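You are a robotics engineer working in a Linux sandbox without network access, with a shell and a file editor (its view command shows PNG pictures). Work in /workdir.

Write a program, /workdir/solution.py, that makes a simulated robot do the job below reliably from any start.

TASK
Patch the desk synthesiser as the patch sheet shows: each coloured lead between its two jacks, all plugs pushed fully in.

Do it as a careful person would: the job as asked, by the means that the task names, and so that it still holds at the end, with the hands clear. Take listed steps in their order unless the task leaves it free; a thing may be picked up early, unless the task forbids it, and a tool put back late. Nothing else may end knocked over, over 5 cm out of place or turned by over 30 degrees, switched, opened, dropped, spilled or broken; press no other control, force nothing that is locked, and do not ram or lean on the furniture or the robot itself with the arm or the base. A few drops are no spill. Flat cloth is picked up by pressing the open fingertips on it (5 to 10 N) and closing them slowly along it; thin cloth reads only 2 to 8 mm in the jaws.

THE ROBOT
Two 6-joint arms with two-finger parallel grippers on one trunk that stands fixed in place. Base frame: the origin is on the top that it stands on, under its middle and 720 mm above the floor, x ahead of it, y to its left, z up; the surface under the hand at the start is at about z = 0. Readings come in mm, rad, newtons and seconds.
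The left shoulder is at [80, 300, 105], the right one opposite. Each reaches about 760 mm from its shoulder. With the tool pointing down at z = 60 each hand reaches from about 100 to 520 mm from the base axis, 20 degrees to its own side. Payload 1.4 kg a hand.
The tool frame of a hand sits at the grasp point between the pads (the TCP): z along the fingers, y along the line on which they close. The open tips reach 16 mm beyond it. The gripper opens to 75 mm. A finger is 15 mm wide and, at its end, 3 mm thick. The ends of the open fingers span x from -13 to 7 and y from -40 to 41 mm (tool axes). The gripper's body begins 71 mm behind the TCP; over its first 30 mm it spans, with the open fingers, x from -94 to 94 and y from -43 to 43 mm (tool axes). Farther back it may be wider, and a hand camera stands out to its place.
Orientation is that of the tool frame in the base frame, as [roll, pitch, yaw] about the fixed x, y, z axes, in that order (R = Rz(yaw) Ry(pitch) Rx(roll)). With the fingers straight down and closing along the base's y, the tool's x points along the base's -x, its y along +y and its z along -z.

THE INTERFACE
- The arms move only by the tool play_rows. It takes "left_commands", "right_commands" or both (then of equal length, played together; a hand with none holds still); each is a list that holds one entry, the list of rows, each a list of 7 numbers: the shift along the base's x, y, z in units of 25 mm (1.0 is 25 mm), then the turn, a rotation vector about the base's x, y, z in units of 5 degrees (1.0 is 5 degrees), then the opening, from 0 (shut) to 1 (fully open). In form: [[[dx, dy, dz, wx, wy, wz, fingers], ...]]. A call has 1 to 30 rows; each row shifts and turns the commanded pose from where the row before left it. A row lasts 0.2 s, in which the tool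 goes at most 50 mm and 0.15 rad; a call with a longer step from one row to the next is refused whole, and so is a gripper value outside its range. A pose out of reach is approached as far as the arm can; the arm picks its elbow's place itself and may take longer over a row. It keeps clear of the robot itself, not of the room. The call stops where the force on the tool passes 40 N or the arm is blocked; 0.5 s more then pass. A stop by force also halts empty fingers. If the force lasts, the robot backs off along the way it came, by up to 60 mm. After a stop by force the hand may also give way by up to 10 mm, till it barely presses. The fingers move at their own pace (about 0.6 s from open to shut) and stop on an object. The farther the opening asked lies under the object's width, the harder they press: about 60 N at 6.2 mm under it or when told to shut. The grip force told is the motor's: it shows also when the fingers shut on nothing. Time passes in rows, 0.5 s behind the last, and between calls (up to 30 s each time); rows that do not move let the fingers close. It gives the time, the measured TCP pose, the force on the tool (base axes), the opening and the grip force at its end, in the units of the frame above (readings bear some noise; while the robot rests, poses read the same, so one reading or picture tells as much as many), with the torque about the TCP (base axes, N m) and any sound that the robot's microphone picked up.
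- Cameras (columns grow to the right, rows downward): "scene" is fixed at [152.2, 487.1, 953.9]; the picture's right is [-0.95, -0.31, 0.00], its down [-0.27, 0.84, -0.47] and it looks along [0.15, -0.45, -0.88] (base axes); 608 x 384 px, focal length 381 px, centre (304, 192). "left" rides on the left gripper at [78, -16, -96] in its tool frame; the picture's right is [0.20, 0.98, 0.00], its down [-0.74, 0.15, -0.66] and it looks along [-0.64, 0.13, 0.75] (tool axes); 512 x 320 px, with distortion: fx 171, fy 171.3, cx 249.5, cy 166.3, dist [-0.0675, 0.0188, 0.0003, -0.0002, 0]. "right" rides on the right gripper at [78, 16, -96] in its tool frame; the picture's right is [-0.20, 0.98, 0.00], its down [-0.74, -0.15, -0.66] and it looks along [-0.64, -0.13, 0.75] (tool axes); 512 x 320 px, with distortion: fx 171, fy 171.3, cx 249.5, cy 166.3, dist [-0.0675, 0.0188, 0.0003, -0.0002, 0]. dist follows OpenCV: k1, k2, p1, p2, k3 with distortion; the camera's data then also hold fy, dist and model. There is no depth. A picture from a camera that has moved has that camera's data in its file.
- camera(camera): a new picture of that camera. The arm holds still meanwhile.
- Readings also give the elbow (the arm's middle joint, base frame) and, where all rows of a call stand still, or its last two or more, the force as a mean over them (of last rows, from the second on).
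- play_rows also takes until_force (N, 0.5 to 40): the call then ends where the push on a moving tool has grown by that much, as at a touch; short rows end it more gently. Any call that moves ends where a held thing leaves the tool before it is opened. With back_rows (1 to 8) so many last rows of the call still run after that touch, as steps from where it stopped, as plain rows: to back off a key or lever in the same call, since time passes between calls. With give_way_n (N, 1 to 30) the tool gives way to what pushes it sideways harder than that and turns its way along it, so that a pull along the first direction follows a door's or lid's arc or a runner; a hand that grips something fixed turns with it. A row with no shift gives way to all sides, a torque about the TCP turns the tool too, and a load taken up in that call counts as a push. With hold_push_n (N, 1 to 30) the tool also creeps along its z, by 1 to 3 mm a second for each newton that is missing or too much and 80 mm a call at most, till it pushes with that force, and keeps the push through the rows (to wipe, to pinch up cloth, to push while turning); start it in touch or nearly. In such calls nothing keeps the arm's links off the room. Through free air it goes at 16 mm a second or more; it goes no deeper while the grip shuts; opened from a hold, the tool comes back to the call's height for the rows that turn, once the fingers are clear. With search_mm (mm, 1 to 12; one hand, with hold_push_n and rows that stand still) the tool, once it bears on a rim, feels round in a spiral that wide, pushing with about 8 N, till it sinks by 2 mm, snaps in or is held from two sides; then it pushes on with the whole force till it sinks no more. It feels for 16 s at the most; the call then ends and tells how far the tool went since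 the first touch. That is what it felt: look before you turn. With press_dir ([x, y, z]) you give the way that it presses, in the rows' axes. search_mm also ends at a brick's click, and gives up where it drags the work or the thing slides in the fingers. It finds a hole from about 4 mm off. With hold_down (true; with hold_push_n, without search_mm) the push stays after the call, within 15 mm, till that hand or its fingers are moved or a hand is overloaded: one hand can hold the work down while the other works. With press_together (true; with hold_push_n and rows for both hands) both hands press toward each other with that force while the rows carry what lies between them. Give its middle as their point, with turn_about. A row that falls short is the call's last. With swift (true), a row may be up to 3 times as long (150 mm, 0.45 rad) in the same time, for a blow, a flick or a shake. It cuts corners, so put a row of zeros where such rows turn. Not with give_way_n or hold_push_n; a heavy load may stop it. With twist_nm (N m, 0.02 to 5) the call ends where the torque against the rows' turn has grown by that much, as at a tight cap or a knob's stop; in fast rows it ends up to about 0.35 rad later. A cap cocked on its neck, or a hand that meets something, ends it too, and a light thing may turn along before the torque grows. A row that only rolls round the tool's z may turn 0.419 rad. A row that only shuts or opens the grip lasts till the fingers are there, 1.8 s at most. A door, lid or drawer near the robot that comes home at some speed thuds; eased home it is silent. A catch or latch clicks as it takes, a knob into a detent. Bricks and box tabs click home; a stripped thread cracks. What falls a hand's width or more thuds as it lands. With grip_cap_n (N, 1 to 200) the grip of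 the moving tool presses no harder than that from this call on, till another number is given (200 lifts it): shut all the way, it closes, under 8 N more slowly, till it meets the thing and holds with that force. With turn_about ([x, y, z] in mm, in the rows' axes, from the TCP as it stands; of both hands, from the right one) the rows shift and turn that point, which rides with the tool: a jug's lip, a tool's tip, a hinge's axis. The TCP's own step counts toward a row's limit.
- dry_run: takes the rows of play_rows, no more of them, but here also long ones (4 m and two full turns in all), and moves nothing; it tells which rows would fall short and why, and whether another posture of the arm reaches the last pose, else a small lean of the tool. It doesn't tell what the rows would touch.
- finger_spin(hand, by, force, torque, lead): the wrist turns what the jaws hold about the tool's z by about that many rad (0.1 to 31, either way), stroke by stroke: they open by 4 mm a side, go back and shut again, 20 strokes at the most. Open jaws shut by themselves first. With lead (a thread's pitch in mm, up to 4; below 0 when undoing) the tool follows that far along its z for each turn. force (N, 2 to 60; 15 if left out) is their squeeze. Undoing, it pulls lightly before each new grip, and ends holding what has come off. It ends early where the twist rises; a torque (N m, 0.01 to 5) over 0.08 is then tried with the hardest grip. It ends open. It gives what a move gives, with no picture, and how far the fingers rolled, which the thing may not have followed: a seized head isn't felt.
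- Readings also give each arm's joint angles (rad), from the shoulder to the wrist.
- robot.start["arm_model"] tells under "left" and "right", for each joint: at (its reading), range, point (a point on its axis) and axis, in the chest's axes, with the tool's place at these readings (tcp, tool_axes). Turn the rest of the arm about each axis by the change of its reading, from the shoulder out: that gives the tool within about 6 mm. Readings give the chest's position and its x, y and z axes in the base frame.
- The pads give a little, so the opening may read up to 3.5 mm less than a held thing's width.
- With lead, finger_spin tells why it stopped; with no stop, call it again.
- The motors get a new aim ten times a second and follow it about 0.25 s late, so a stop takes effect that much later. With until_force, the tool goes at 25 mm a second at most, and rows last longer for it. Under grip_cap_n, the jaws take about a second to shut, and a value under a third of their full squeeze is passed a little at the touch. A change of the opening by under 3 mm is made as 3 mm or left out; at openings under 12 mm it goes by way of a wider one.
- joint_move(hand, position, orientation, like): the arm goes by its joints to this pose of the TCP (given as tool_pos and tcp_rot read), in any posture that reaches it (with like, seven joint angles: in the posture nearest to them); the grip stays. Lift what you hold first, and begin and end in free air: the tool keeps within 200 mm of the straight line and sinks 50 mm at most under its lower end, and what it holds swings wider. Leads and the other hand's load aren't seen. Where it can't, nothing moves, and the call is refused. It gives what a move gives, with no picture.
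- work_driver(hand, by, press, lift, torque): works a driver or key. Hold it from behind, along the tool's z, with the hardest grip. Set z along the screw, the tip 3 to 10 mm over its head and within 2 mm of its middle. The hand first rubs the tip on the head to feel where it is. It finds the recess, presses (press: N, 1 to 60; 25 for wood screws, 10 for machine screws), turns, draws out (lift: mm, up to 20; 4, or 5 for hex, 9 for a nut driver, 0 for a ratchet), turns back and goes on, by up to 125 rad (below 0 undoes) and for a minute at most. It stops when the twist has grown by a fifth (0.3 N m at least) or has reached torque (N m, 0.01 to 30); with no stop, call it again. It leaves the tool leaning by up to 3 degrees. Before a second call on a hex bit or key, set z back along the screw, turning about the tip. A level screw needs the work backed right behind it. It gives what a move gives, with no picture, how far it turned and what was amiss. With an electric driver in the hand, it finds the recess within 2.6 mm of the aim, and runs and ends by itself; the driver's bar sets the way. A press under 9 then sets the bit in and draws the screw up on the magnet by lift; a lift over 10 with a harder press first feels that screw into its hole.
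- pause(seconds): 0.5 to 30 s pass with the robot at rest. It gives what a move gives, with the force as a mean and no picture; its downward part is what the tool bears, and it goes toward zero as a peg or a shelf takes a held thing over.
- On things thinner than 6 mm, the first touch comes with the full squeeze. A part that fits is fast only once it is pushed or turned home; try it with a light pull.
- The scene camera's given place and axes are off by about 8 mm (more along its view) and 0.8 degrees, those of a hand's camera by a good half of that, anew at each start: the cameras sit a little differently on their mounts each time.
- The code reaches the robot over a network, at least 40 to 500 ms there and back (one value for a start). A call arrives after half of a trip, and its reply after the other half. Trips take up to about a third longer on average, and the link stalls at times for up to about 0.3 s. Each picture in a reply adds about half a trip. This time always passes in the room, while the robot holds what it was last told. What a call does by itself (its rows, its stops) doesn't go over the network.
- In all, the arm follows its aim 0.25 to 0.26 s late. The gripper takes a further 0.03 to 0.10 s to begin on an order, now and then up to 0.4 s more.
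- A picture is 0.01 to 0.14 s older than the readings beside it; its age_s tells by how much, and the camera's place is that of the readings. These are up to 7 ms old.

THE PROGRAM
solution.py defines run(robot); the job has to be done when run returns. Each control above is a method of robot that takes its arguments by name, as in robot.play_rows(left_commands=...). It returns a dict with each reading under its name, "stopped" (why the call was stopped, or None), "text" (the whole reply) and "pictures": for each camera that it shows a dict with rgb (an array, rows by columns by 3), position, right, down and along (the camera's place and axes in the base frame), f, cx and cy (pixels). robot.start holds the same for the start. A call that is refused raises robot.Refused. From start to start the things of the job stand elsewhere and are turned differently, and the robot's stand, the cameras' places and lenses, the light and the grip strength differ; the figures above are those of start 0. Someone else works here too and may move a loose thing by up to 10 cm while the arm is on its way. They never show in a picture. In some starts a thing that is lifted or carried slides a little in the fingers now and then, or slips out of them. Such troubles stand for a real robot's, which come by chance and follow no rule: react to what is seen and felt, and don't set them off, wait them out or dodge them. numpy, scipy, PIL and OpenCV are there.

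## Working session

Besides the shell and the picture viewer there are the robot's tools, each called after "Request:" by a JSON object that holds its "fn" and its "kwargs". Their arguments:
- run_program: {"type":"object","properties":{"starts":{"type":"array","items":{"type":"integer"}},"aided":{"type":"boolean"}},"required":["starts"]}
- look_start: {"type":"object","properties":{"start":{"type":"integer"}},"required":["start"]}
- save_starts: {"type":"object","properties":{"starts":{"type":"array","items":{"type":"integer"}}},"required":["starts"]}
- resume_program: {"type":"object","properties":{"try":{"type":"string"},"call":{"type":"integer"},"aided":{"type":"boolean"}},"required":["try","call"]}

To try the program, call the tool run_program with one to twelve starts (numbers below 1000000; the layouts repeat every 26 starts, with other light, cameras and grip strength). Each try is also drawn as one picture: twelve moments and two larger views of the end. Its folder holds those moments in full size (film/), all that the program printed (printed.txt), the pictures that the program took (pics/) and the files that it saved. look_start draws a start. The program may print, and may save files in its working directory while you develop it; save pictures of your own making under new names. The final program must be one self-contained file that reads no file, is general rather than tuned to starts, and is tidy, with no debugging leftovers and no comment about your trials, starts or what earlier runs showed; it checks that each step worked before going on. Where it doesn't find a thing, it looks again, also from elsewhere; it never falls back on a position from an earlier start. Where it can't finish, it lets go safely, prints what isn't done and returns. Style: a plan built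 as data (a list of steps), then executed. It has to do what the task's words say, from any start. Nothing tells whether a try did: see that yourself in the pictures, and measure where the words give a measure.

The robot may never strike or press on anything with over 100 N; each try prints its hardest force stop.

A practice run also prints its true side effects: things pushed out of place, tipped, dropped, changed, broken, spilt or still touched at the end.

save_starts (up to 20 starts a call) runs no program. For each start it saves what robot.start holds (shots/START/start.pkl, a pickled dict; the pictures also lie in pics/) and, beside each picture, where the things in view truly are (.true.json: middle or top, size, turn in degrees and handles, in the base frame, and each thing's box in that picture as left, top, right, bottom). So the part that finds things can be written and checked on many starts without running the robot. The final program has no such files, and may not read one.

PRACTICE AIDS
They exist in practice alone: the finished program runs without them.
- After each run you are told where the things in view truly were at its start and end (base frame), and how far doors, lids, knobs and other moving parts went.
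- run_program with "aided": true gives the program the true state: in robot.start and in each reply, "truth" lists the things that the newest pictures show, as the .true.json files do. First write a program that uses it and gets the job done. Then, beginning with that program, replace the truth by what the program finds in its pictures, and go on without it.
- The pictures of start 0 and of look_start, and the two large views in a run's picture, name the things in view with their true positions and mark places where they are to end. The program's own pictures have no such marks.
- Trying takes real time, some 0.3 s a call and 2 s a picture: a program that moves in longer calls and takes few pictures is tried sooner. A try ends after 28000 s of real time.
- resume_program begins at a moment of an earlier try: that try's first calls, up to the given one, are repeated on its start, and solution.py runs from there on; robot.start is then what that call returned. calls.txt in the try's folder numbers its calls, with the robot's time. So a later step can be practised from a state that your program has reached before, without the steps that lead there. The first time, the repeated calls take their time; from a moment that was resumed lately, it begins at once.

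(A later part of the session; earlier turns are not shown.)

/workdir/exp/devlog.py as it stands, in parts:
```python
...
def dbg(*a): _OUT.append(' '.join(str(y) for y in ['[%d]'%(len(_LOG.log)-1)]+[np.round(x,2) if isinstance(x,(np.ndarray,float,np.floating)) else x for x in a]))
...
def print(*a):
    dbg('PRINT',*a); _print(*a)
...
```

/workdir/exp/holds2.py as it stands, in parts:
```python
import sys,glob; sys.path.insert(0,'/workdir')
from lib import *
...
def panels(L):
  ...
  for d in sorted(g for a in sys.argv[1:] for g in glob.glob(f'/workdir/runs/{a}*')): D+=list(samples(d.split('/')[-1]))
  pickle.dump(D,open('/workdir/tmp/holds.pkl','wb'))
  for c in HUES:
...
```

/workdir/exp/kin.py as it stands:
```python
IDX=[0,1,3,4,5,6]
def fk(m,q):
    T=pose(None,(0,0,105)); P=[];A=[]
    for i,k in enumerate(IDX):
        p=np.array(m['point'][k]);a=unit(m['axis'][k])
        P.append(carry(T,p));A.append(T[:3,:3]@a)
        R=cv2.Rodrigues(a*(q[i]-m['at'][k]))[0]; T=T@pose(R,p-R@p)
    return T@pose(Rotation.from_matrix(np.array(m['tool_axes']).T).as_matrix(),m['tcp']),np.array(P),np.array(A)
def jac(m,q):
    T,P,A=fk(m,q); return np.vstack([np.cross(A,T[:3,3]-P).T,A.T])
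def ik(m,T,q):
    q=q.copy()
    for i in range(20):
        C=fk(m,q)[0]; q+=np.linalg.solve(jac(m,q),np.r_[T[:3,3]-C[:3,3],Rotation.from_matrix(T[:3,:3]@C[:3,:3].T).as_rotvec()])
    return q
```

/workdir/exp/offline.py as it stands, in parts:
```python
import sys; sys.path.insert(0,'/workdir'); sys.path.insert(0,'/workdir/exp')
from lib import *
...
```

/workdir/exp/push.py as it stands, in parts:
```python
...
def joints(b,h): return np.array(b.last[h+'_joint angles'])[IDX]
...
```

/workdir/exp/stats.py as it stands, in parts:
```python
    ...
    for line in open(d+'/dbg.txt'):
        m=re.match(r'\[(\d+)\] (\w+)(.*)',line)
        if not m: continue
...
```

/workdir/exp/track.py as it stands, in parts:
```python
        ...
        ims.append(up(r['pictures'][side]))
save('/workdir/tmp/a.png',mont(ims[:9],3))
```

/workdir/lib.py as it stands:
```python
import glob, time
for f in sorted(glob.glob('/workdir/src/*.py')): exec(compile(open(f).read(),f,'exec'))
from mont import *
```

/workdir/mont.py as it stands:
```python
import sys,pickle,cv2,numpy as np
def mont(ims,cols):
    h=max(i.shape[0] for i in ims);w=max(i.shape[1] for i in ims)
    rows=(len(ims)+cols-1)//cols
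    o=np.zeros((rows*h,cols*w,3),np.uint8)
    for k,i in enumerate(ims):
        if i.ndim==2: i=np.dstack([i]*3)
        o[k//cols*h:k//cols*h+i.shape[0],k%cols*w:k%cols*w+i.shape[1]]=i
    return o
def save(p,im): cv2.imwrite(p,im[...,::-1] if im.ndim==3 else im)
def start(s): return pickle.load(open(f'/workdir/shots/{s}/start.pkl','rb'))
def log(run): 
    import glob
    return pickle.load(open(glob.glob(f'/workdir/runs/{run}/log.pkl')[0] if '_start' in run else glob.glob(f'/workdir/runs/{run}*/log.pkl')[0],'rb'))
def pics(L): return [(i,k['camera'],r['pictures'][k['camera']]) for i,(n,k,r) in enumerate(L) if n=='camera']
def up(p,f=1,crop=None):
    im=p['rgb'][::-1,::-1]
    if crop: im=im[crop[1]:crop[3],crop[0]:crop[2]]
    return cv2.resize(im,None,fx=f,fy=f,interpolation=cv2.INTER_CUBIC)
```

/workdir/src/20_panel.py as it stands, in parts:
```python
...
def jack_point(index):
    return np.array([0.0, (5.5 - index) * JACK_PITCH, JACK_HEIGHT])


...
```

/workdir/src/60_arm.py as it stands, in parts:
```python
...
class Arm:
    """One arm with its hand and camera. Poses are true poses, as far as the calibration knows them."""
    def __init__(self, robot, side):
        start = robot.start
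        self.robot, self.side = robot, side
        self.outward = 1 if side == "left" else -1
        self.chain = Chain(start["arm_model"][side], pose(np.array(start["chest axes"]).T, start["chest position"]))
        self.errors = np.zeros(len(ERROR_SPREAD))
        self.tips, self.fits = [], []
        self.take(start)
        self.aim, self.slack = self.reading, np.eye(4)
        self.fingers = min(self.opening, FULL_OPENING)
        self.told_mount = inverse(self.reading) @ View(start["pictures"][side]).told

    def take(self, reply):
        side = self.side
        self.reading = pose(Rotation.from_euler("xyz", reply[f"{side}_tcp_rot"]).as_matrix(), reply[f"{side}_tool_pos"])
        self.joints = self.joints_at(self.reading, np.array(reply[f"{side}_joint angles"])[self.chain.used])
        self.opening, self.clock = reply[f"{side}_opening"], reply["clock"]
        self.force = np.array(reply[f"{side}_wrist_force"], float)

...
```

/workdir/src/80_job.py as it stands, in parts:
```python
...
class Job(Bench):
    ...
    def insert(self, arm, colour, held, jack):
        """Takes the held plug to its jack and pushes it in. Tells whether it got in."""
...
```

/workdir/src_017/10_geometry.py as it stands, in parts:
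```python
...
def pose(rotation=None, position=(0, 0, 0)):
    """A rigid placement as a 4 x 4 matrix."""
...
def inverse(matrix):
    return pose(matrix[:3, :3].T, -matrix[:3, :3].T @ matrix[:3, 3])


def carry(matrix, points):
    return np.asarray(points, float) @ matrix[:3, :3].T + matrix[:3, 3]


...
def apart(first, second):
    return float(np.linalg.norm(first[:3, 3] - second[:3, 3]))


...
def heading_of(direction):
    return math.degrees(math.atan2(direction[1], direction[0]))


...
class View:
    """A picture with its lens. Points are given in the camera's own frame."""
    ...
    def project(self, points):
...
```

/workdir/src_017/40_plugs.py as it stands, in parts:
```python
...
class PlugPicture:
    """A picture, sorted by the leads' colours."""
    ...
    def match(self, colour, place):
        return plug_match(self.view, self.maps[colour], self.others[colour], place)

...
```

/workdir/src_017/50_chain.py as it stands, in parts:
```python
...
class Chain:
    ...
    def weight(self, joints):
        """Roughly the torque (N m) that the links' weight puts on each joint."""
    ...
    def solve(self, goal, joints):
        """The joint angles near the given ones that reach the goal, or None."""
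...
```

```bash
cd /workdir; cat > exp/pokes2.py <<'E'
import sys,re,glob; sys.path.insert(0,'/workdir'); sys.path.insert(0,'/workdir/exp')
from lib import *
from holds2 import panels
np.set_printoptions(linewidth=200,suppress=True,precision=1)
run=sys.argv[1]; a,b=int(sys.argv[2]),int(sys.argv[3]); L=log(run); P=panels(L); col=jack=None
for l in open(f'/workdir/runs/{run}/dbg.txt'):
    m=re.match(r'\[(\d+)\] (\w+)(.*)',l)
    if not m: continue
    i=int(m[1])
    if m[2]=='take': col=m[3].split()[0]; jack=m[3].split()[-1]
    if not a<=i<=b or m[2] in('cal',): continue
    s=''
    if m[2] in('aimed','press','hold','stuck','gripped','seating') and P[i] is not None and jack!='None':
        T=[t for t in L[i][2].get('truth') or [] if t['name']==col+' plug']
        if T:
            J=jack_point(int(jack)); t=min(T,key=lambda t:np.linalg.norm(carry(inverse(P[i]),t['centre'])-J+(25,0,0)))
            yaw=(t['yaw']-heading_of(P[i][:3,0]))%180-90
            s='  TRUE mid+25.5 %s yaw %.0f tilt %s'%(carry(inverse(P[i]),t['centre'])-J+(25.5,0,0),yaw,t['tilt'])
    print(re.sub(r' +',' ',l.strip())[:110]+s)
E
python3 exp/pokes2.py 018_start16 310 400
```

```text
[310] right sees y0.93/0.01(309,-305,-38)
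[310] take yellow [ 309.51 -305.81] -38.84 right (False, 28, 0) 1
[312] right sees y0.96/0.05(309,-305,-38)
[314] touch 7 0.01 [-2.3 0.5 10.1]
[315] down 0.94 0.18 [3.2 0.66 0.03] [-0.51 -0.42 -0.66] 0.01
[321] hold [ 0.95 -0.23] 0.85 10.6  TRUE mid+25.5 [-12.9   4.8   4. ] yaw -0 tilt 90
[324] aimed [0. 0.] [-4.82 -0.29 -1.01]  TRUE mid+25.5 [-7.1  0.5 -0. ] yaw 1 tilt 90
[325] press [15 16] [ 6.58 -1.65 6.56] [-9.3 1.2 2.1]  TRUE mid+25.5 [-0.1  0.1  7. ] yaw 2 tilt 90
[326] stuck [1.54 1.01 5.89]  TRUE mid+25.5 [-0.1  0.1  7. ] yaw 2 tilt 90
[327] press [1.84 0. ] [-4.63 -1.9 -0.16] [-0.2 1. -0.6]  TRUE mid+25.5 [-2.3 -2.8 -0. ] yaw -0 tilt 90
[329] aimed [0. 0.] [-5.68 0.46 -1.09]  TRUE mid+25.5 [-4.1 -0.7 -1. ] yaw -0 tilt 90
[330] press [15 16] [ 5.32 -0.51 3.77] [-12.1 -2.5 0.5]  TRUE mid+25.5 [-0.3  1.9  4. ] yaw 2 tilt 90
[331] stuck [-0.57 2.24 3.35]  TRUE mid+25.5 [-0.3  1.9  4. ] yaw 2 tilt 90
[332] press [2.68 0. ] [-6.63 -0.56 -1.28] [1. 1. 0.]  TRUE mid+25.5 [-6.5 -1.8 -1. ] yaw -0 tilt 90
[333] aimed [ 0. -1.5] [-5.98 0.45 -2.02]  TRUE mid+25.5 [-5.4 -0.9 -2. ] yaw -0 tilt 90
[334] press [15 16] [ 5.59 -2.02 3.97] [-11.9 -1.9 1.1]  TRUE mid+25.5 [-0.4 -0.5  3. ] yaw 2 tilt 90
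[335] stuck [-0.61 0.53 3.36]  TRUE mid+25.5 [-0.4 -0.5  3. ] yaw 2 tilt 90
[336] press [3. 0.] [-6.21 -1.43 -0.55] [1.3 1.5 0.7]  TRUE mid+25.5 [-5.6 -3.2 -1. ] yaw 1 tilt 90
[339] aimed [-0.5 0.5] [-4.53 0.01 0.63]  TRUE mid+25.5 [-5.5 -1.2  1. ] yaw -0 tilt 90
[340] press [15 16] [ 6.49 -1.73 3.73] [-10. 1. 1.5]  TRUE mid+25.5 [ 0.6 -0.5  4. ] yaw 2 tilt 90
[341] stuck [-0.38 0.35 3.28]  TRUE mid+25.5 [ 0.6 -0.5  4. ] yaw 2 tilt 90
[342] press [3.67 0. ] [-7.44 0.71 -2.14] [ 1.3 2.1 -0.6]  TRUE mid+25.5 [-6.5 -1.1 -2. ] yaw -0 tilt 90
[343] aimed [ 0. -2.5] [-5.76 -0.61 -2.4 ]  TRUE mid+25.5 [-6.5 -1.1 -2. ] yaw 1 tilt 90
[344] press [15 16] [ 6.57 -1.4 3.35] [-9.8 0.4 1.4]  TRUE mid+25.5 [-0.5  0.2  3. ] yaw 2 tilt 90
[345] stuck [-0.53 0.83 2.76]  TRUE mid+25.5 [-0.5  0.2  3. ] yaw 2 tilt 90
[346] press [3.9 0. ] [-7.12 -1.47 -3.81] [0.9 1.7 0.4]  TRUE mid+25.5 [-7.7 -3.4 -4. ] yaw 0 tilt 91
[349] lay [249.46 67.14] 36.41
[357] left sees y0.94/0.00(245,73,50)
[357] take yellow [245.49 73.88] 50.98 right (False, 28, 0) 1
[360] right sees y0.96/0.00(245,75,48)
[362] touch 7 -0.49 [-0.8 -1.1 5.4]
[363] down 0.87 0.12 [ 0.56 3.38 -0.47] [ 0.33 -0.31 0.91] -0.49
[369] hold [ 0.93 -1.5 ] 0.81 10.3  TRUE mid+25.5 [-15.3   5.    8. ] yaw 1 tilt 82
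[372] aimed [0. 0.] [-4.73 0.5 -2.04]  TRUE mid+25.5 [-7.5  0.6 -0. ] yaw 1 tilt 81
[373] press [15 16] [ 8.1 -1.8 5.48] [-9.6 -1.6 0.8]  TRUE mid+25.5 [0.5 0.1 7. ] yaw 2 tilt 81
[374] stuck [3.69 0.85 4.89]  TRUE mid+25.5 [0.5 0.1 7. ] yaw 2 tilt 81
[375] press [1.2 0. ] [-8.36 -2.72 -1.96] [1.2 2.5 0. ]  TRUE mid+25.5 [-5.8 -4.5 -2. ] yaw 0 tilt 81
[378] aimed [0. 0.] [-5.22 -0.09 -0.39]  TRUE mid+25.5 [-3.6 -0.6 -0. ] yaw 1 tilt 81
[379] press [15 16] [ 6.12 -2.15 -1.2 ] [-9.9 0.4 1.4]  TRUE mid+25.5 [ 1.3 -0.4 -1. ] yaw 2 tilt 80
[380] stuck [ 0.04 0.4 -1.93]  TRUE mid+25.5 [ 1.3 -0.4 -1. ] yaw 2 tilt 80
[381] press [2.88 0. ] [-4.19 -1.82 -6.07] [ 2.3 1.8 -0.7]  TRUE mid+25.5 [-2.9 -4.2 -6. ] yaw 0 tilt 80
[384] aimed [0. 2.] [-5.29 0.04 2.52]  TRUE mid+25.5 [-4.8 -2.1  2. ] yaw 0 tilt 81
[385] press [15 16] [ 5.42 -1. 7.38] [-10.7 -2.3 1.5]  TRUE mid+25.5 [ 1.3 -0.4  7. ] yaw 2 tilt 80
[386] stuck [-0.94 1.16 6.75]  TRUE mid+25.5 [ 1.3 -0.4  7. ] yaw 2 tilt 80
[387] press [3.17 0. ] [-6.31 -0.43 0.14] [ 0.7 1.5 -0.4]  TRUE mid+25.5 [-4.8 -2.1 -0. ] yaw 0 tilt 80
[388] aimed [-0.5 1.5] [-5.88 -0.05 1.33]  TRUE mid+25.5 [-4.8 -2.1  1. ] yaw 0 tilt 81
[389] press [15 16] [11.61 -1.84 4.37] [-10.3 -0.9 -0.2]  TRUE mid+25.5 [ 5.6 -1.2  3. ] yaw 3 tilt 82
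[390] stuck [4.92 0.48 3.49]  TRUE mid+25.5 [ 5.6 -1.2  3. ] yaw 3 tilt 82
[391] press [3.47 0. ] [0.03 2.75 6.31] [1.4 2.1 0.3]  TRUE mid+25.5 [ 5.6 -0.2  3. ] yaw 1 tilt 82
[394] aimed [-1.5 -1.5] [-1.75 2.52 4.88]  TRUE mid+25.5 [ 5.6 -0.2  3. ] yaw 1 tilt 82
[395] press [15 16] [ 5.81 -1.14 5.29] [-8.6 2.8 5.8]  TRUE mid+25.5 [ 5.6 -0.2  4. ] yaw 2 tilt 81
[396] stuck [-0.46 1.21 5.99]  TRUE mid+25.5 [ 5.6 -0.2  4. ] yaw 2 tilt 81
[397] press [3.06 0. ] [-2.54 2.28 4.25] [3.3 3.2 5.7]  TRUE mid+25.5 [ 5.6 -0.2  3. ] yaw 1 tilt 82
[399] PRINT yellow lead into SEQUENCER GATE: the right arm fell short of [324. 127. 65.]
[399] STEP yellow lead into SEQUENCER GATE
```

```bash
cd /workdir; grep -l "search_mm" exp/* runs/*/solution.py | head; cat > exp/drift.py <<'E'
import sys,re,glob; sys.path.insert(0,'/workdir'); sys.path.insert(0,'/workdir/exp')
from lib import *
from holds2 import panels
np.set_printoptions(linewidth=200,suppress=True,precision=1)
out=[]
for d in sorted(g for a in sys.argv[1:] for g in glob.glob(f'/workdir/runs/{a}*')):
    run=d.split('/')[-1]; L=log(run)[:450]; P=panels(L); col=jack=None; n=0
    def true(i):
        T=[t for t in L[i][2].get('truth') or [] if t['name']==col+' plug']
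        if not T or P[i] is None or jack=='None': return None
        J=jack_point(int(jack)); t=min(T,key=lambda t:np.linalg.norm(carry(inverse(P[i]),t['centre'])-J+(25,0,0)))
        return carry(inverse(P[i]),t['centre'])-J+(25.5,0,0),t['tilt']
    A=None
    for l in open(d+'/dbg.txt'):
        m=re.match(r'\[(\d+)\] (\w+)(.*)',l)
        if not m or int(m[1])>=len(L): continue
        i=int(m[1]); nums=np.array([float(x) for x in re.findall(r'-?\d+\.?\d*',m[3])])
        if m[2]=='take': col=m[3].split()[0]; jack=m[3].split()[-1]; side='L' if 'left' in m[3] else 'R'; n=0
        if m[2]=='aimed': A=(nums[2:5],true(i),i)
        if m[2]=='press' and A and A[1] and true(i):
            t=true(i); out.append((run[4:],i,col[0],jack,side,n,A[0],A[1][0],A[1][1],t[0],'snap' in m[3])); n+=1; A=None
for o in out:
    if o[9][0]<4 and abs(o[8]-90)<3: print(*o[:6],'est',o[6],'true',o[7],'land',o[9],'drift',(o[9]-o[7])[1:])
first=[o for o in out if o[5]==0 and abs(o[8]-90)<3]
for name,S in (('in',[o for o in first if o[9][0]>=4]),('miss',[o for o in first if o[9][0]<4])):
    a=np.array([o[7] for o in S]); print(name,len(S),a.mean(0),a.std(0))
E
python3 exp/drift.py 018 | cut -c1-170
```

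```text
runs/007_start2/solution.py
start1 143 o 9 R 0 est [-3.   0.3 -0.3] true [-6.1  0.3  1. ] land [-0.   1.9  3. ] drift [1.5 2. ]
start1 199 b 5 L 0 est [-5.2  0.9 -1.2] true [-5.4  0.6  0. ] land [ 0.4 -2.8  7. ] drift [-3.4  7. ]
start1 203 b 5 L 1 est [-6.5 -0.2 -0.4] true [-7.5 -1.2  0. ] land [ 0.4 -1.8  8. ] drift [-0.6  8. ]
start1 208 b 5 L 2 est [-5.6 -0.1 -2.1] true [-5.5 -0.4 -2. ] land [ 0.4 -2.8  5. ] drift [-2.5  7. ]
start1 212 b 5 L 3 est [-6.  -0.3  2. ] true [-5.5 -0.4  3. ] land [ 0.4 -2.8 10. ] drift [-2.5  7. ]
start1 218 b 5 L 4 est [-5.1  0.1 -2.5] true [-5.5 -0.4 -1. ] land [ 0.4 -1.8 -1. ] drift [-1.5  0. ]
start1 317 g 7 R 0 est [-4.5 -0.1 -0. ] true [-4.3 -0.6  0. ] land [-0.2  1.1  4. ] drift [1.7 4. ]
start1 322 g 7 R 1 est [-4.1 -0.4 -0.8] true [-4.3  0.4 -1. ] land [-0.7  0.7 -2. ] drift [ 0.3 -1. ]
start10 190 y 8 R 0 est [-5.9  0.4 -1.1] true [-9.1  1.3  0. ] land [-0.3 -2.2 -1. ] drift [-3.5 -1. ]
start11 136 g 10 R 0 est [-5.5  0.4 -0.3] true [-7.6 -0.6  0. ] land [-0.7 -0.4 -2. ] drift [ 0.2 -2. ]
start11 239 o 11 R 0 est [-5.9  0.3 -0.2] true [-4.   1.6 -2. ] land [-0.  -0.4 -6. ] drift [-2. -4.]
start11 243 o 11 R 1 est [-6.3 -0.4 -1.1] true [-6.  -0.3 -3. ] land [ 0.   0.6 -4. ] drift [ 0.9 -1. ]
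start11 282 o 9 R 0 est [-4.9 -0.1 -1.2] true [-9.3  0.7  0. ] land [-0.3  0.6  5. ] drift [-0.1  5. ]
start11 305 y 8 R 0 est [-4.3  0.8 -0.1] true [-7.   1.7  1. ] land [0.  1.6 3. ] drift [-0.1  2. ]
start11 330 y 1 R 0 est [-5.4  0.8 -0.1] true [-6.7  1.7  1. ] land [-0.1  1.1  3. ] drift [-0.5  2. ]
start12 111 y 8 R 0 est [-4.4  0.1  0.1] true [-3.1  1.9 -1. ] land [-0.1  1.9 -1. ] drift [-0.  0.]
start12 115 y 8 R 1 est [-5.  -0.5  0.3] true [-5.2 -0.1 -1. ] land [-0.1  1.9  4. ] drift [1.9 5. ]
start12 237 r 2 L 0 est [-6.8 -0.  -0.1] true [-2.3 -1.1  0. ] land [ 0.7  0.9 -4. ] drift [ 2. -4.]
start12 293 o 9 R 0 est [-4.4  0.4 -0.4] true [-6.6 -0.   1. ] land [ 0.3 -2.1  4. ] drift [-2.1  3. ]
start12 299 o 9 R 1 est [-2.7  1.7  0.7] true [-1.6  0.9  0. ] land [ 0.4 -1.1 -2. ] drift [-2. -2.]
start14 72 b 5 L 0 est [-6.4 -0.4  0.5] true [-7.6 -1.1  2. ] land [ 0.1  2.4 -2. ] drift [ 3.6 -4. ]
start14 77 b 5 L 1 est [-5.4  0.3  0.2] true [-4.7  0.1  1. ] land [ 0.4 -1.5  5. ] drift [-1.6  4. ]
start14 81 b 5 L 2 est [-6.1  0.3  0.2] true [-6.6 -1.   1. ] land [ 0.3 -0.5  5. ] drift [0.5 4. ]
start14 106 y 8 R 0 est [-6.3  0.5 -0.2] true [-5.   0.8 -1. ] land [ 0.2 -1.8 -2. ] drift [-2.6 -1. ]
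start15 77 y 1 R 0 est [-5.2  0.2 -1.6] true [-10.1   1.6  -1. ] land [-0.1  1.1  4. ] drift [-0.5  5. ]
start15 161 b 5 L 0 est [-5.2  0.5 -2.1] true [-0.1  0.7 -4. ] land [ 0.1  1.6 -4. ] drift [1. 0.]
start15 186 g 10 R 0 est [-5.   0.8 -0.6] true [-1.6  1.1 -1. ] land [ 0.2 -0.1 -4. ] drift [-1.3 -3. ]
start15 190 g 10 R 1 est [-6.3 -1.  -0.6] true [-5.9 -0.2 -3. ] land [ 0.2 -0.1 -4. ] drift [ 0.1 -1. ]
start15 243 r 0 L 0 est [-5.6 -0.2 -0.7] true [-9.7 -0.5  1. ] land [0.  1.1 3. ] drift [1.6 2. ]
start15 268 r 2 L 0 est [-4.7 -0.6  0.2] true [-6.8  0.   1. ] land [-0.3  3.2 -1. ] drift [ 3.1 -2. ]
start15 292 o 11 R 0 est [-4.  -0.4 -0.1] true [-7.1  0.4  1. ] land [-0.9  1.6  2. ] drift [1.2 1. ]
start16 127 r 0 L 0 est [-4.4 -0.7  0.4] true [-6.5 -0.8  2. ] land [ 1.2 -1.   4. ] drift [-0.2  2. ]
start16 179 o 11 R 0 est [-4.6  0.1 -0.2] true [-10.1   1.7   1. ] land [-2.   1.2  4. ] drift [-0.5  3. ]
start16 325 y 1 R 0 est [-4.8 -0.3 -1. ] true [-7.1  0.5 -0. ] land [-0.1  0.1  7. ] drift [-0.4  7. ]
start16 330 y 1 R 1 est [-5.7  0.5 -1.1] true [-4.1 -0.7 -1. ] land [-0.3  1.9  4. ] drift [2.5 5. ]
start16 334 y 1 R 2 est [-6.   0.5 -2. ] true [-5.4 -0.9 -2. ] land [-0.4 -0.5  3. ] drift [0.4 5. ]
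start16 340 y 1 R 3 est [-4.5  0.   0.6] true [-5.5 -1.2  1. ] land [ 0.6 -0.5  4. ] drift [0.7 3. ]
start16 344 y 1 R 4 est [-5.8 -0.6 -2.4] true [-6.5 -1.1 -2. ] land [-0.5  0.2  3. ] drift [1.3 5. ]
start21 149 b 5 L 0 est [-4.5  0.4  0.1] true [-1.5  1.2 -1. ] land [-0.5  1.2 -1. ] drift [-0.  0.]
start22 58 b 3 L 0 est [-5.5 -0.1  0.1] true [-3.2 -1.   1. ] land [-0.1 -0.1 -2. ] drift [ 0.9 -3. ]
start22 261 y 1 R 0 est [-4.5  0.3  0.2] true [-7.1  0.2  2. ] land [-0.  3.  4.] drift [2.8 2. ]
start22 397 o 9 R 0 est [-5.8 -0.8 -0.2] true [-6.3 -1.6  1. ] land [-0.2  0.3 -2. ] drift [ 1.8 -3. ]
start24 84 b 5 L 0 est [-4.7 -0.4 -0.2] true [-3.3  0.6  1. ] land [-0.2  1.4 -1. ] drift [ 0.8 -2. ]
start24 89 b 5 L 1 est [-4.6 -0.1  1.4] true [-4.3 -0.4  2. ] land [-0.4 -1.6  6. ] drift [-1.2  4. ]
start7 105 r 4 L 0 est [-6.  -0.4 -0.8] true [-8.8 -1.3 -0. ] land [-0.6  2.2 -1. ] drift [ 3.5 -1. ]
start7 330 b 3 L 0 est [-5.8 -0.6 -1. ] true [-4.9 -0.5 -0. ] land [ 0.3  2.2 -4. ] drift [ 2.7 -4. ]
start7 416 g 7 R 0 est [-4.3 -0.4 -1.1] true [-7.5 -0.8  1. ] land [-0.5 -0.2  5. ] drift [0.5 4. ]
in 79 [-5.6  0.1  0.6] [2.6 1.  1. ]
miss 31 [-6.   0.3  0.2] [2.6 1.  1.2]
```

```bash
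cd /workdir; cat exp/hyst.py | head -40; grep -n -B8 -A8 "search_mm" runs/007_start2/solution.py | head -60; cat runs/007_start2/printed.txt | tail -30 | cut -c1-200
```

```text
import sys; sys.path.insert(0,'/workdir')
from lib import *
np.set_printoptions(linewidth=200,suppress=True,precision=2)
exec(open('exp/kin.py').read())
src=open('exp/cal1.py').read(); exec(src[src.index('def grav'):src.index('for run,obs')])
def T_(r,h): return pose(Rotation.from_euler('xyz',r[h+'_tcp_rot']).as_matrix(),r[h+'_tool_pos'])
for run in ('006_start0','006_start13','006_start8','005'):
  L=log(run); st=L[0][2]
  for h in ('left','right'):
    m=st['arm_model'][h]; C=T_(st,h); qc=np.array(st[h+'_joint angles'])[IDX]; rows=[]
    for n,k,r in L[1:]:
        if n!='play_rows' or h+'_commands' not in k: continue
        if r['stopped'] or 'reach' in r['text']: break
        q0=qc
        for row in k[h+'_commands'][0]:
            C=pose(cv2.Rodrigues(np.radians(np.array(row[3:6],float)*5))[0]@C[:3,:3],C[:3,3]+25*np.array(row[:3]))
            q1=ik(m,C,qc)
            if np.abs(q1-qc).max()>1e-5: d=q1-qc
            qc=q1
        q=np.array(r[h+'_joint angles'])[IDX]; q=ik(m,T_(r,h),q)
        if np.abs(qc-q0).max()>1e-4: rows.append((qc-q,np.sign(d),grav(m,q)))
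    if len(rows)<5: continue
    E,S,G=map(np.array,zip(*rows)); out=[]
    for j in range(6):
        A=np.c_[np.ones(len(E)),S[:,j],G[:,j]-G[:,j].mean()]; x=np.linalg.lstsq(A,E[:,j]*1000,rcond=1e-3)[0]
        out.append('%5.1f %4.1f %5.1f (%3.1f)'%(*x,(A@x-E[:,j]*1000).std()))
    print(run,h,len(E),' | '.join(out))
print(st['arm_model']['left'])
47-    try:
48-        b.cam(h)
49-        for i in range(4):
50-            c,yaw,tilt=b.plug(h)
51-            b.rel(h,np.array([387.4-26-8,119.3,28])-c,(0,0,-91-yaw if i==0 else 0),n=2)
52-        b.cam(h)
53-        b.rel(h,(15,-.3,0),n=10,until_force=3)
54-        b.cam(h)
55:        b.rel(h,(0,0,0),n=10,hold_push_n=20,search_mm=5,press_dir=[1,-.017,0])
56-        b.cam(h); print(b.synth())
57-        b.rel(h,(0,0,0),n=10,hold_push_n=20,press_dir=[1,-.017,0])
58-        b.cam(h); print(b.synth())
59-        b.op[h]=.3
60-        b.rel(h,(0,0,0),n=3)
61-        b.rel(h,(-10,0,40),n=3)
62-        b.cam(h); print(b.synth())
63-    finally:
2 t 31.1 d [23.4 36.3 -2. ] {} pos [358.3, 124.7, 37.5] rot [  0.6 -19.8   1.1] F [0.7, -1.0, 0.3] op 10.6 ([356.0, 119.0, 29.0], -91.0, 90) []
3 t 32.3 d [-2.6  0.3 -1. ] {} pos [357.0, 125.3, 36.4] rot [  0.7 -19.8   1.1] F [0.7, -0.9, -0.3] op 10.6 ([355.0, 120.0, 28.0], -91.0, 89) []
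4 t 33.5 d [-1.6 -0.7  0. ] {} pos [355.0, 125.0, 36.3] rot [  0.6 -19.8   0.9] F [3.4, -1.2, -0.8] op 10.6 ([354.0, 121.0, 28.0], -91.0, 89) []
5 t 34.6 d [-0.6 -1.7  0. ] {} pos [354.4, 123.6, 36.3] rot [  0.6 -19.7   0.9] F [0.1, 0.9, 0.2] op 10.6 ([353.0, 119.0, 28.0], -91.0, 89) []
7 t 36.1 d [15.  -0.3  0. ] {'until_force': 3} pos [354.6, 123.5, 36.5] rot [  0.6 -19.7   1. ] F [0.0, 0.3, -0.1] op 10.6 ([353.0, 119.0, 28.0], -91.0, 89) ["stopped in row 3 (left hand): the force o
9 t 58.9 d [0 0 0] {'hold_push_n': 20, 'search_mm': 5, 'press_dir': [1, -0.017, 0]} pos [366.7, 118.7, 45.4] rot [ 2.9 -9.8  0. ] F [-9.0, 0.4, 2.9] op 10.6 ([360.0, 115.0, 35.0], -91.0, 79) ['the lef
[([452.0, 38.0, 36.0], -91.0)]
11 t 61.9 d [0 0 0] {'hold_push_n': 20, 'press_dir': [1, -0.017, 0]} pos [367.0, 118.4, 49.1] rot [ 3.7 -4.7 -0.5] F [-19.4, 1.4, 3.6] op 10.6 ([359.0, 115.0, 39.0], -91.0, 74) []
[([452.0, 38.0, 36.0], -91.0)]
13 t 63.6 d [0 0 0] {} pos [367.4, 113.7, 49.2] rot [ 2.7 -4.8 -0.9] F [-18.3, 0.4, 4.0] op 22.6 ([354.0, 62.0, 6.0], -133.0, 90) []
14 t 65.0 d [-10   0  40] {} pos [382.2, 114.0, 73.2] rot [ 3.4 -8.5 -0.5] F [-10.2, -0.2, -2.4] op 22.6 ([354.0, 62.0, 6.0], -133.0, 90) []
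[([453.0, 38.0, 36.0], -91.0)]
```

```bash
cd /workdir; cat > exp/dead.py <<'E'
import sys,re,glob; sys.path.insert(0,'/workdir')
from lib import *
np.set_printoptions(linewidth=200,suppress=True,precision=1)
def trace(run):
    L=log(run); rb=type('R',(),{})(); rb.start=L[0][2]; A={s:Arm(rb,s) for s in('left','right')}; out=[]
    for i,(n,k,r) in enumerate(L):
        if n!='play_rows': continue
        side=list(k)[0].split('_')[0]; a=A[side]; aim=a.aim; q0=a.joints.copy(); path=[aim]
        for row in k[side+'_commands'][0]:
            row=np.array(row); aim=pose(cv2.Rodrigues(np.radians(row[3:6]*5))[0]@aim[:3,:3],aim[:3,3]+row[:3]*25); path.append(aim)
        a.take(r); a.aim=aim
        if r['stopped'] or any('out of reach' in kk for kk in r): break
        c=a.chain.solve(aim,a.joints)
        if c is None: continue
        out.append(dict(i=i,side=side,q0=q0,q=a.joints.copy(),c=c,path=path,arm=a,w=a.chain.weight(a.joints),F=a.force,z=a.reading[2,3],opening=a.opening))
    return out
if __name__=='__main__':
  T=trace(sys.argv[1])
  for t in T:
    if int(sys.argv[2])<=t['i']<=int(sys.argv[3]): print(t['i'],t['side'][0],len(t['path'])-1,'moved',(t['q']-t['q0'])*1e3,'lag',(t['c']-t['q'])*1e3,t['F'])
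E
python3 exp/dead.py 018_start16 310 346;  python3 exp/dead.py 018_start1 190 218
```

```text
311 r 6 moved [ 254.7 -134.8  383.4 -443.2  264.6  313.9] lag [-18.8  14.5  10.7 -25.4  -2.9 -15.1] [ 0.2 -0.6  1. ]
313 r 9 moved [ -22.2   70.9  166.2 -246.2   -3.4  -20.9] lag [-15.5  19.5   6.6 -18.7  -4.2 -14.5] [0.5 0.3 0.9]
314 r 6 moved [  2.3  11.1  32.2 -42.5   2.2   0.4] lag [-14.4  41.1  21.2 -47.8  -7.7 -14.4] [-2.3  0.5 10.1]
316 r 2 moved [-3.1 -0.9  0.6  0.3  0.9 -8.1] lag [-11.3  41.9  20.6 -48.1  -8.6  -6.3] [-2.8  0.6  7.9]
317 r 7 moved [  50.8  -72.4 -147.7  235.    15.3   51.4] lag [-12.5  15.2  -5.5 -12.1  -2.3 -13.1] [ 0.2  0.7 -0.3]
318 r 22 moved [  987.4  1086.8 -1494.6   493.2    76.5   275.4] lag [ -5.  -16.   37.  -20.5 -10.7 -11.2] [-0.8 -2.5 -1.1]
320 r 7 moved [  -0.7   -4.8  264.6 -259.2  -12.    -9.4] lag [ -8.7  -8.4  23.1 -14.3 -11.9  -8.9] [-0.3  0.2  0.4]
322 r 4 moved [-17.5   2.4   9.3 -10.3 -13.1 -13.4] lag [-11.2 -16.4  32.7 -21.7 -11.6 -14.3] [ 0.3  1.7 -0.4]
323 r 3 moved [-1.9 -3.7  9.  -1.5 -0.5 -2.8] lag [-11.8 -21.2  33.8 -28.1 -11.  -16.9] [1.7 0.7 0.7]
324 r 3 moved [ -2.2 -11.8  17.9 -22.4  -2.6 -11. ] lag [-10.3 -14.3  17.5 -12.3  -7.8  -8.4] [ 0.   1.  -0.1]
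325 r 23 moved [-19.   18.6 -58.1  31.8   4.7 -35.4] lag [ -65.9    3.9  -11.7 -138.5  118.4   -4.7] [-9.3  1.2  2.1]
327 r 10 moved [ 12.6 -14.   49.6 -22.7  -6.4  38.2] lag [ -2.5 -13.4  16.  -10.7  -2.8  -3. ] [-0.2  1.  -0.6]
328 r 3 moved [  6.2   0.3 -11.2   4.    2.4   2.6] lag [ -4.8  -8.5  18.6 -12.   -1.3  -4.2] [-1.1  0.  -0.7]
329 r 3 moved [ -0.9  -0.2  16.4 -14.7   0.8  -0.2] lag [-6.2 -3.2  4.4  1.6 -0.6 -5.2] [ 0.1  0.9 -0.6]
330 r 23 moved [-18.1  38.2 -84.7  53.8   3.5 -39.3] lag [ -66.3   -3.9   -0.8 -145.8  123.8   -5.9] [-12.1  -2.5   0.5]
332 r 10 moved [ 18.7 -26.   60.9 -25.6  -3.9  42.1] lag [ -4.3 -14.4  21.  -13.9   1.5  -4.9] [1. 1. 0.]
333 r 3 moved [  0.8  -6.7  17.2 -21.4   2.5   0.7] lag [ -6.9 -14.1  18.4 -12.5   0.1  -9.1] [ 0.8  1.3 -0.7]
334 r 23 moved [-21.   19.9 -55.4  30.6   2.1 -48.4] lag [ -65.    -2.9   -0.7 -151.2  122.4   -4.9] [-11.9  -1.9   1.1]
336 r 11 moved [ 20.9 -25.5  59.1 -26.5   1.   41.9] lag [ -5.4 -12.5  18.8 -15.9  -3.2  -2.6] [1.3 1.5 0.7]
337 r 3 moved [-1.6  1.  -2.   1.6 -2.9  4.3] lag [ -6.7 -11.   12.3 -14.7  -4.8  -4.9] [-0.1  0.2 -0.3]
338 r 3 moved [ -0.9  -1.6 -12.4   2.5   0.9  -0.2] lag [ -7.   -7.7  17.8 -15.8  -7.3  -7.1] [-0.1 -0.4  0.4]
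339 r 3 moved [ 0.1  2.1  8.3 -6.3 -0.2  0. ] lag [ -7.5  -6.5  14.9 -10.5  -9.6  -9.3] [-0.1 -0.1  0.1]
340 r 23 moved [-19.6  37.  -76.3  46.6   0.8 -47.6] lag [ -65.5   -9.6   12.  -159.3  114.4   -3.3] [-10.    1.    1.5]
342 r 11 moved [ 22.8 -32.3  76.2 -43.8  -7.6  45.8] lag [ -7.7 -13.7  18.5  -9.1  -4.3  -6.1] [ 1.3  2.1 -0.6]
343 r 3 moved [-4.6 -1.8  4.5 -4.3 -1.3 -4.7] lag [ -6.4 -11.9  17.5 -11.8   1.6  -1.3] [0.2 1.9 0.1]
344 r 23 moved [-17.7  21.8 -54.7  23.2  10.9 -35.4] lag [ -64.    -0.7   -1.5 -146.4  121.6   -1.3] [-9.8  0.4  1.4]
346 r 11 moved [ 25.6 -26.5  71.7 -32.6   7.2  52.4] lag [-9.1 -9.5  6.2 -6.1 -9.6 -9.6] [0.9 1.7 0.4]
190 l 2 moved [-0.7 -7.3  8.9 -7.9  0.1  0.2] lag [  7.1   9.9  21.6 -29.4   5.8   2.3] [-0.5 -0.7  4.3]
191 l 7 moved [  14.7  -25.9 -150.7  192.    -0.5   13.8] lag [ 3.9 -9.9  5.4 -2.   1.6  7.1] [-0.8  0.8 -0.8]
192 l 22 moved [  364.2   564.  -1046.8   287.7   -67.1  -421.1] lag [  5.6 -12.7  42.9 -29.9   6.7   9.1] [-0.9  1.7 -1.3]
194 l 7 moved [   3.2  -17.1  301.8 -274.5    1.4    3.4] lag [  2.9 -12.2  22.7 -17.7  -2.8   7.7] [ 0.8 -1.  -0.2]
196 l 3 moved [  4.9 -19.1  41.1 -22.7  -2.2  14. ] lag [  4.2 -14.6  18.9 -16.2  -2.3   5.2] [-0.6  1.  -0.6]
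197 l 3 moved [  0.4  -3.4 -11.3   5.5  -0.5  -0.6] lag [  5.1 -14.2  27.5 -20.8  -1.5   3.2] [-0.8  0.5 -0.3]
198 l 3 moved [-0.1 -0.3 13.4 -6.1 -0.8 -0.8] lag [  6.  -13.3  22.3 -19.1   0.1   1.9] [ 1.2 -0.5 -0.1]
199 l 23 moved [-17.7  24.4 -67.1  31.6   7.2 -47.8] lag [ -53.5   -5.    14.5 -155.9  123.5    4.5] [-10.3  -0.7   1.2]
201 l 11 moved [ 22.3 -26.5  70.3 -36.4  -5.9  45.9] lag [  4.7 -13.2  20.1 -15.    0.9   5. ] [ 0.3 -1.3  0.8]
202 l 3 moved [-2.7  0.9 -2.1  1.5 -1.  -0.5] lag [  2.2 -10.2  13.7 -11.5   1.9   4.5] [-0.3 -0.4 -0.7]
203 l 23 moved [-22.4  30.  -80.1  48.    5.7 -42.2] lag [ -55.6   -5.3   16.1 -161.8  125.6    3.1] [-10.6  -0.7   0.4]
205 l 11 moved [ 18.  -25.2  68.3 -36.1  -6.5  42.8] lag [  7.  -15.   24.9 -21.4   4.3   6.3] [ 1.  -1.7  0.4]
206 l 3 moved [  2.3   0.8   4.4 -14.    3.3   0.2] lag [  5.8 -16.   30.3 -22.1   2.5   4. ] [ 1.2 -1.4  0.3]
207 l 3 moved [ 0.  -4.8 14.4 -8.  -1.4 -0.1] lag [  4.6 -12.4  21.2 -14.6   2.1   1.9] [ 2.4 -4.2  0.3]
208 l 23 moved [-20.   31.9 -81.2  48.6   2.7 -46.5] lag [ -54.8   -8.7   22.7 -161.4  126.3    3.1] [-11.5   0.4   1.3]
210 l 11 moved [ 20.9 -21.1  62.6 -32.3  -1.5  42.6] lag [  5.8 -23.2  37.2 -24.9   1.3   7.1] [ 1.7 -1.2  0.5]
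211 l 3 moved [ -0.3 -10.1   1.5   1.5  -0.5   1.3] lag [  3.4 -21.   33.1 -22.7   0.2   6.8] [-0.3 -0.3 -0.4]
212 l 23 moved [-21.7  17.3 -56.   26.5  -0.8 -42.8] lag [ -55.1   -4.4   15.8 -155.6  129.3    5.8] [-13.2   3.5   0.9]
214 l 11 moved [ 21.9 -21.8  60.8 -25.5  -0.6  48. ] lag [  4.7 -18.3  30.6 -22.2   1.2   5.4] [ 1.6 -2.6  0.5]
215 l 3 moved [ -1.6   1.    6.4 -13.5  -1.1  -1.1] lag [  4.  -11.4  29.1 -22.5   2.5   1.4] [ 0.6 -0.5 -0.7]
216 l 3 moved [ 0.8  0.5 -0.  -2.4  1.  -4.5] lag [  2.5  -5.1  27.6 -20.3   2.8   1.9] [ 0.1  0.5 -0.4]
217 l 3 moved [-1.8  6.2  0.3  0.7 -0.6 -0.4] lag [  2.8  -5.   25.8 -18.7   3.7   2.9] [-0.8 -0.3 -0.3]
218 l 23 moved [-19.4  34.3 -64.3  35.    2.9 -45.5] lag [ -56.8   -5.    12.3 -154.7  128.2    6.3] [-9.7 -3.5  3.5]
```

```bash
cd /workdir; cat > exp/downs.py <<'E'
import sys; sys.path.insert(0,'/workdir')
from lib import *
np.set_printoptions(linewidth=200,suppress=True,precision=1)
D=pickle.load(open('/workdir/tmp/holds.pkl','rb')); ims=[]
S=[s for s in D if abs((s['true']-s['est'][:3,3])[0])>float(sys.argv[1])][:int(sys.argv[2])]
for s in S:
    row=[]
    for ev,key in((s['hover'],'plugs'),(s['down'],'down')):
        n,k,r=ev; nt=dict(r['notes'])[key]; v=View(r['pictures'][k['camera']]); pp=PlugPicture(v)
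        dn=dict(s['down'][2]['notes'])['down']['found'][0][1]
        pl=min(nt['found'],key=lambda p:apart(p[1],dn))[1]
        px=v.project(carry(inverse(nt['camera'])@pl,[(-13,0,0),(11.5,0,0),(0,0,0)])); c=px[2].round().astype(int)
        x0,y0=np.clip(c[0]-25,0,460),np.clip(c[1]-30,0,260)
        for img in ((255*(v.rgb/255.)**.6).astype(np.uint8),np.dstack([(pp.maps[s['colour']]*255).astype(np.uint8)]*3)):
            im=cv2.resize(img[y0:y0+60,x0:x0+50],None,fx=3.5,fy=3.5,interpolation=cv2.INTER_CUBIC)
            for p in px[:2]: cv2.circle(im,tuple(((p-(x0,y0)+.5)*3.5).astype(int)),2,(255,0,255),-1)
            row.append(im[::-1,::-1].copy())
    cv2.putText(row[0],'%s:%d %.1f'%(s['run'][9:],s['i'],(s['true']-s['est'][:3,3])[0]),(2,12),0,.45,(255,255,0),1)
    ims+=row
save('/workdir/tmp/a.png',mont(ims,8))
E
python3 exp/downs.py 6 12
```

```text
(no output)
```

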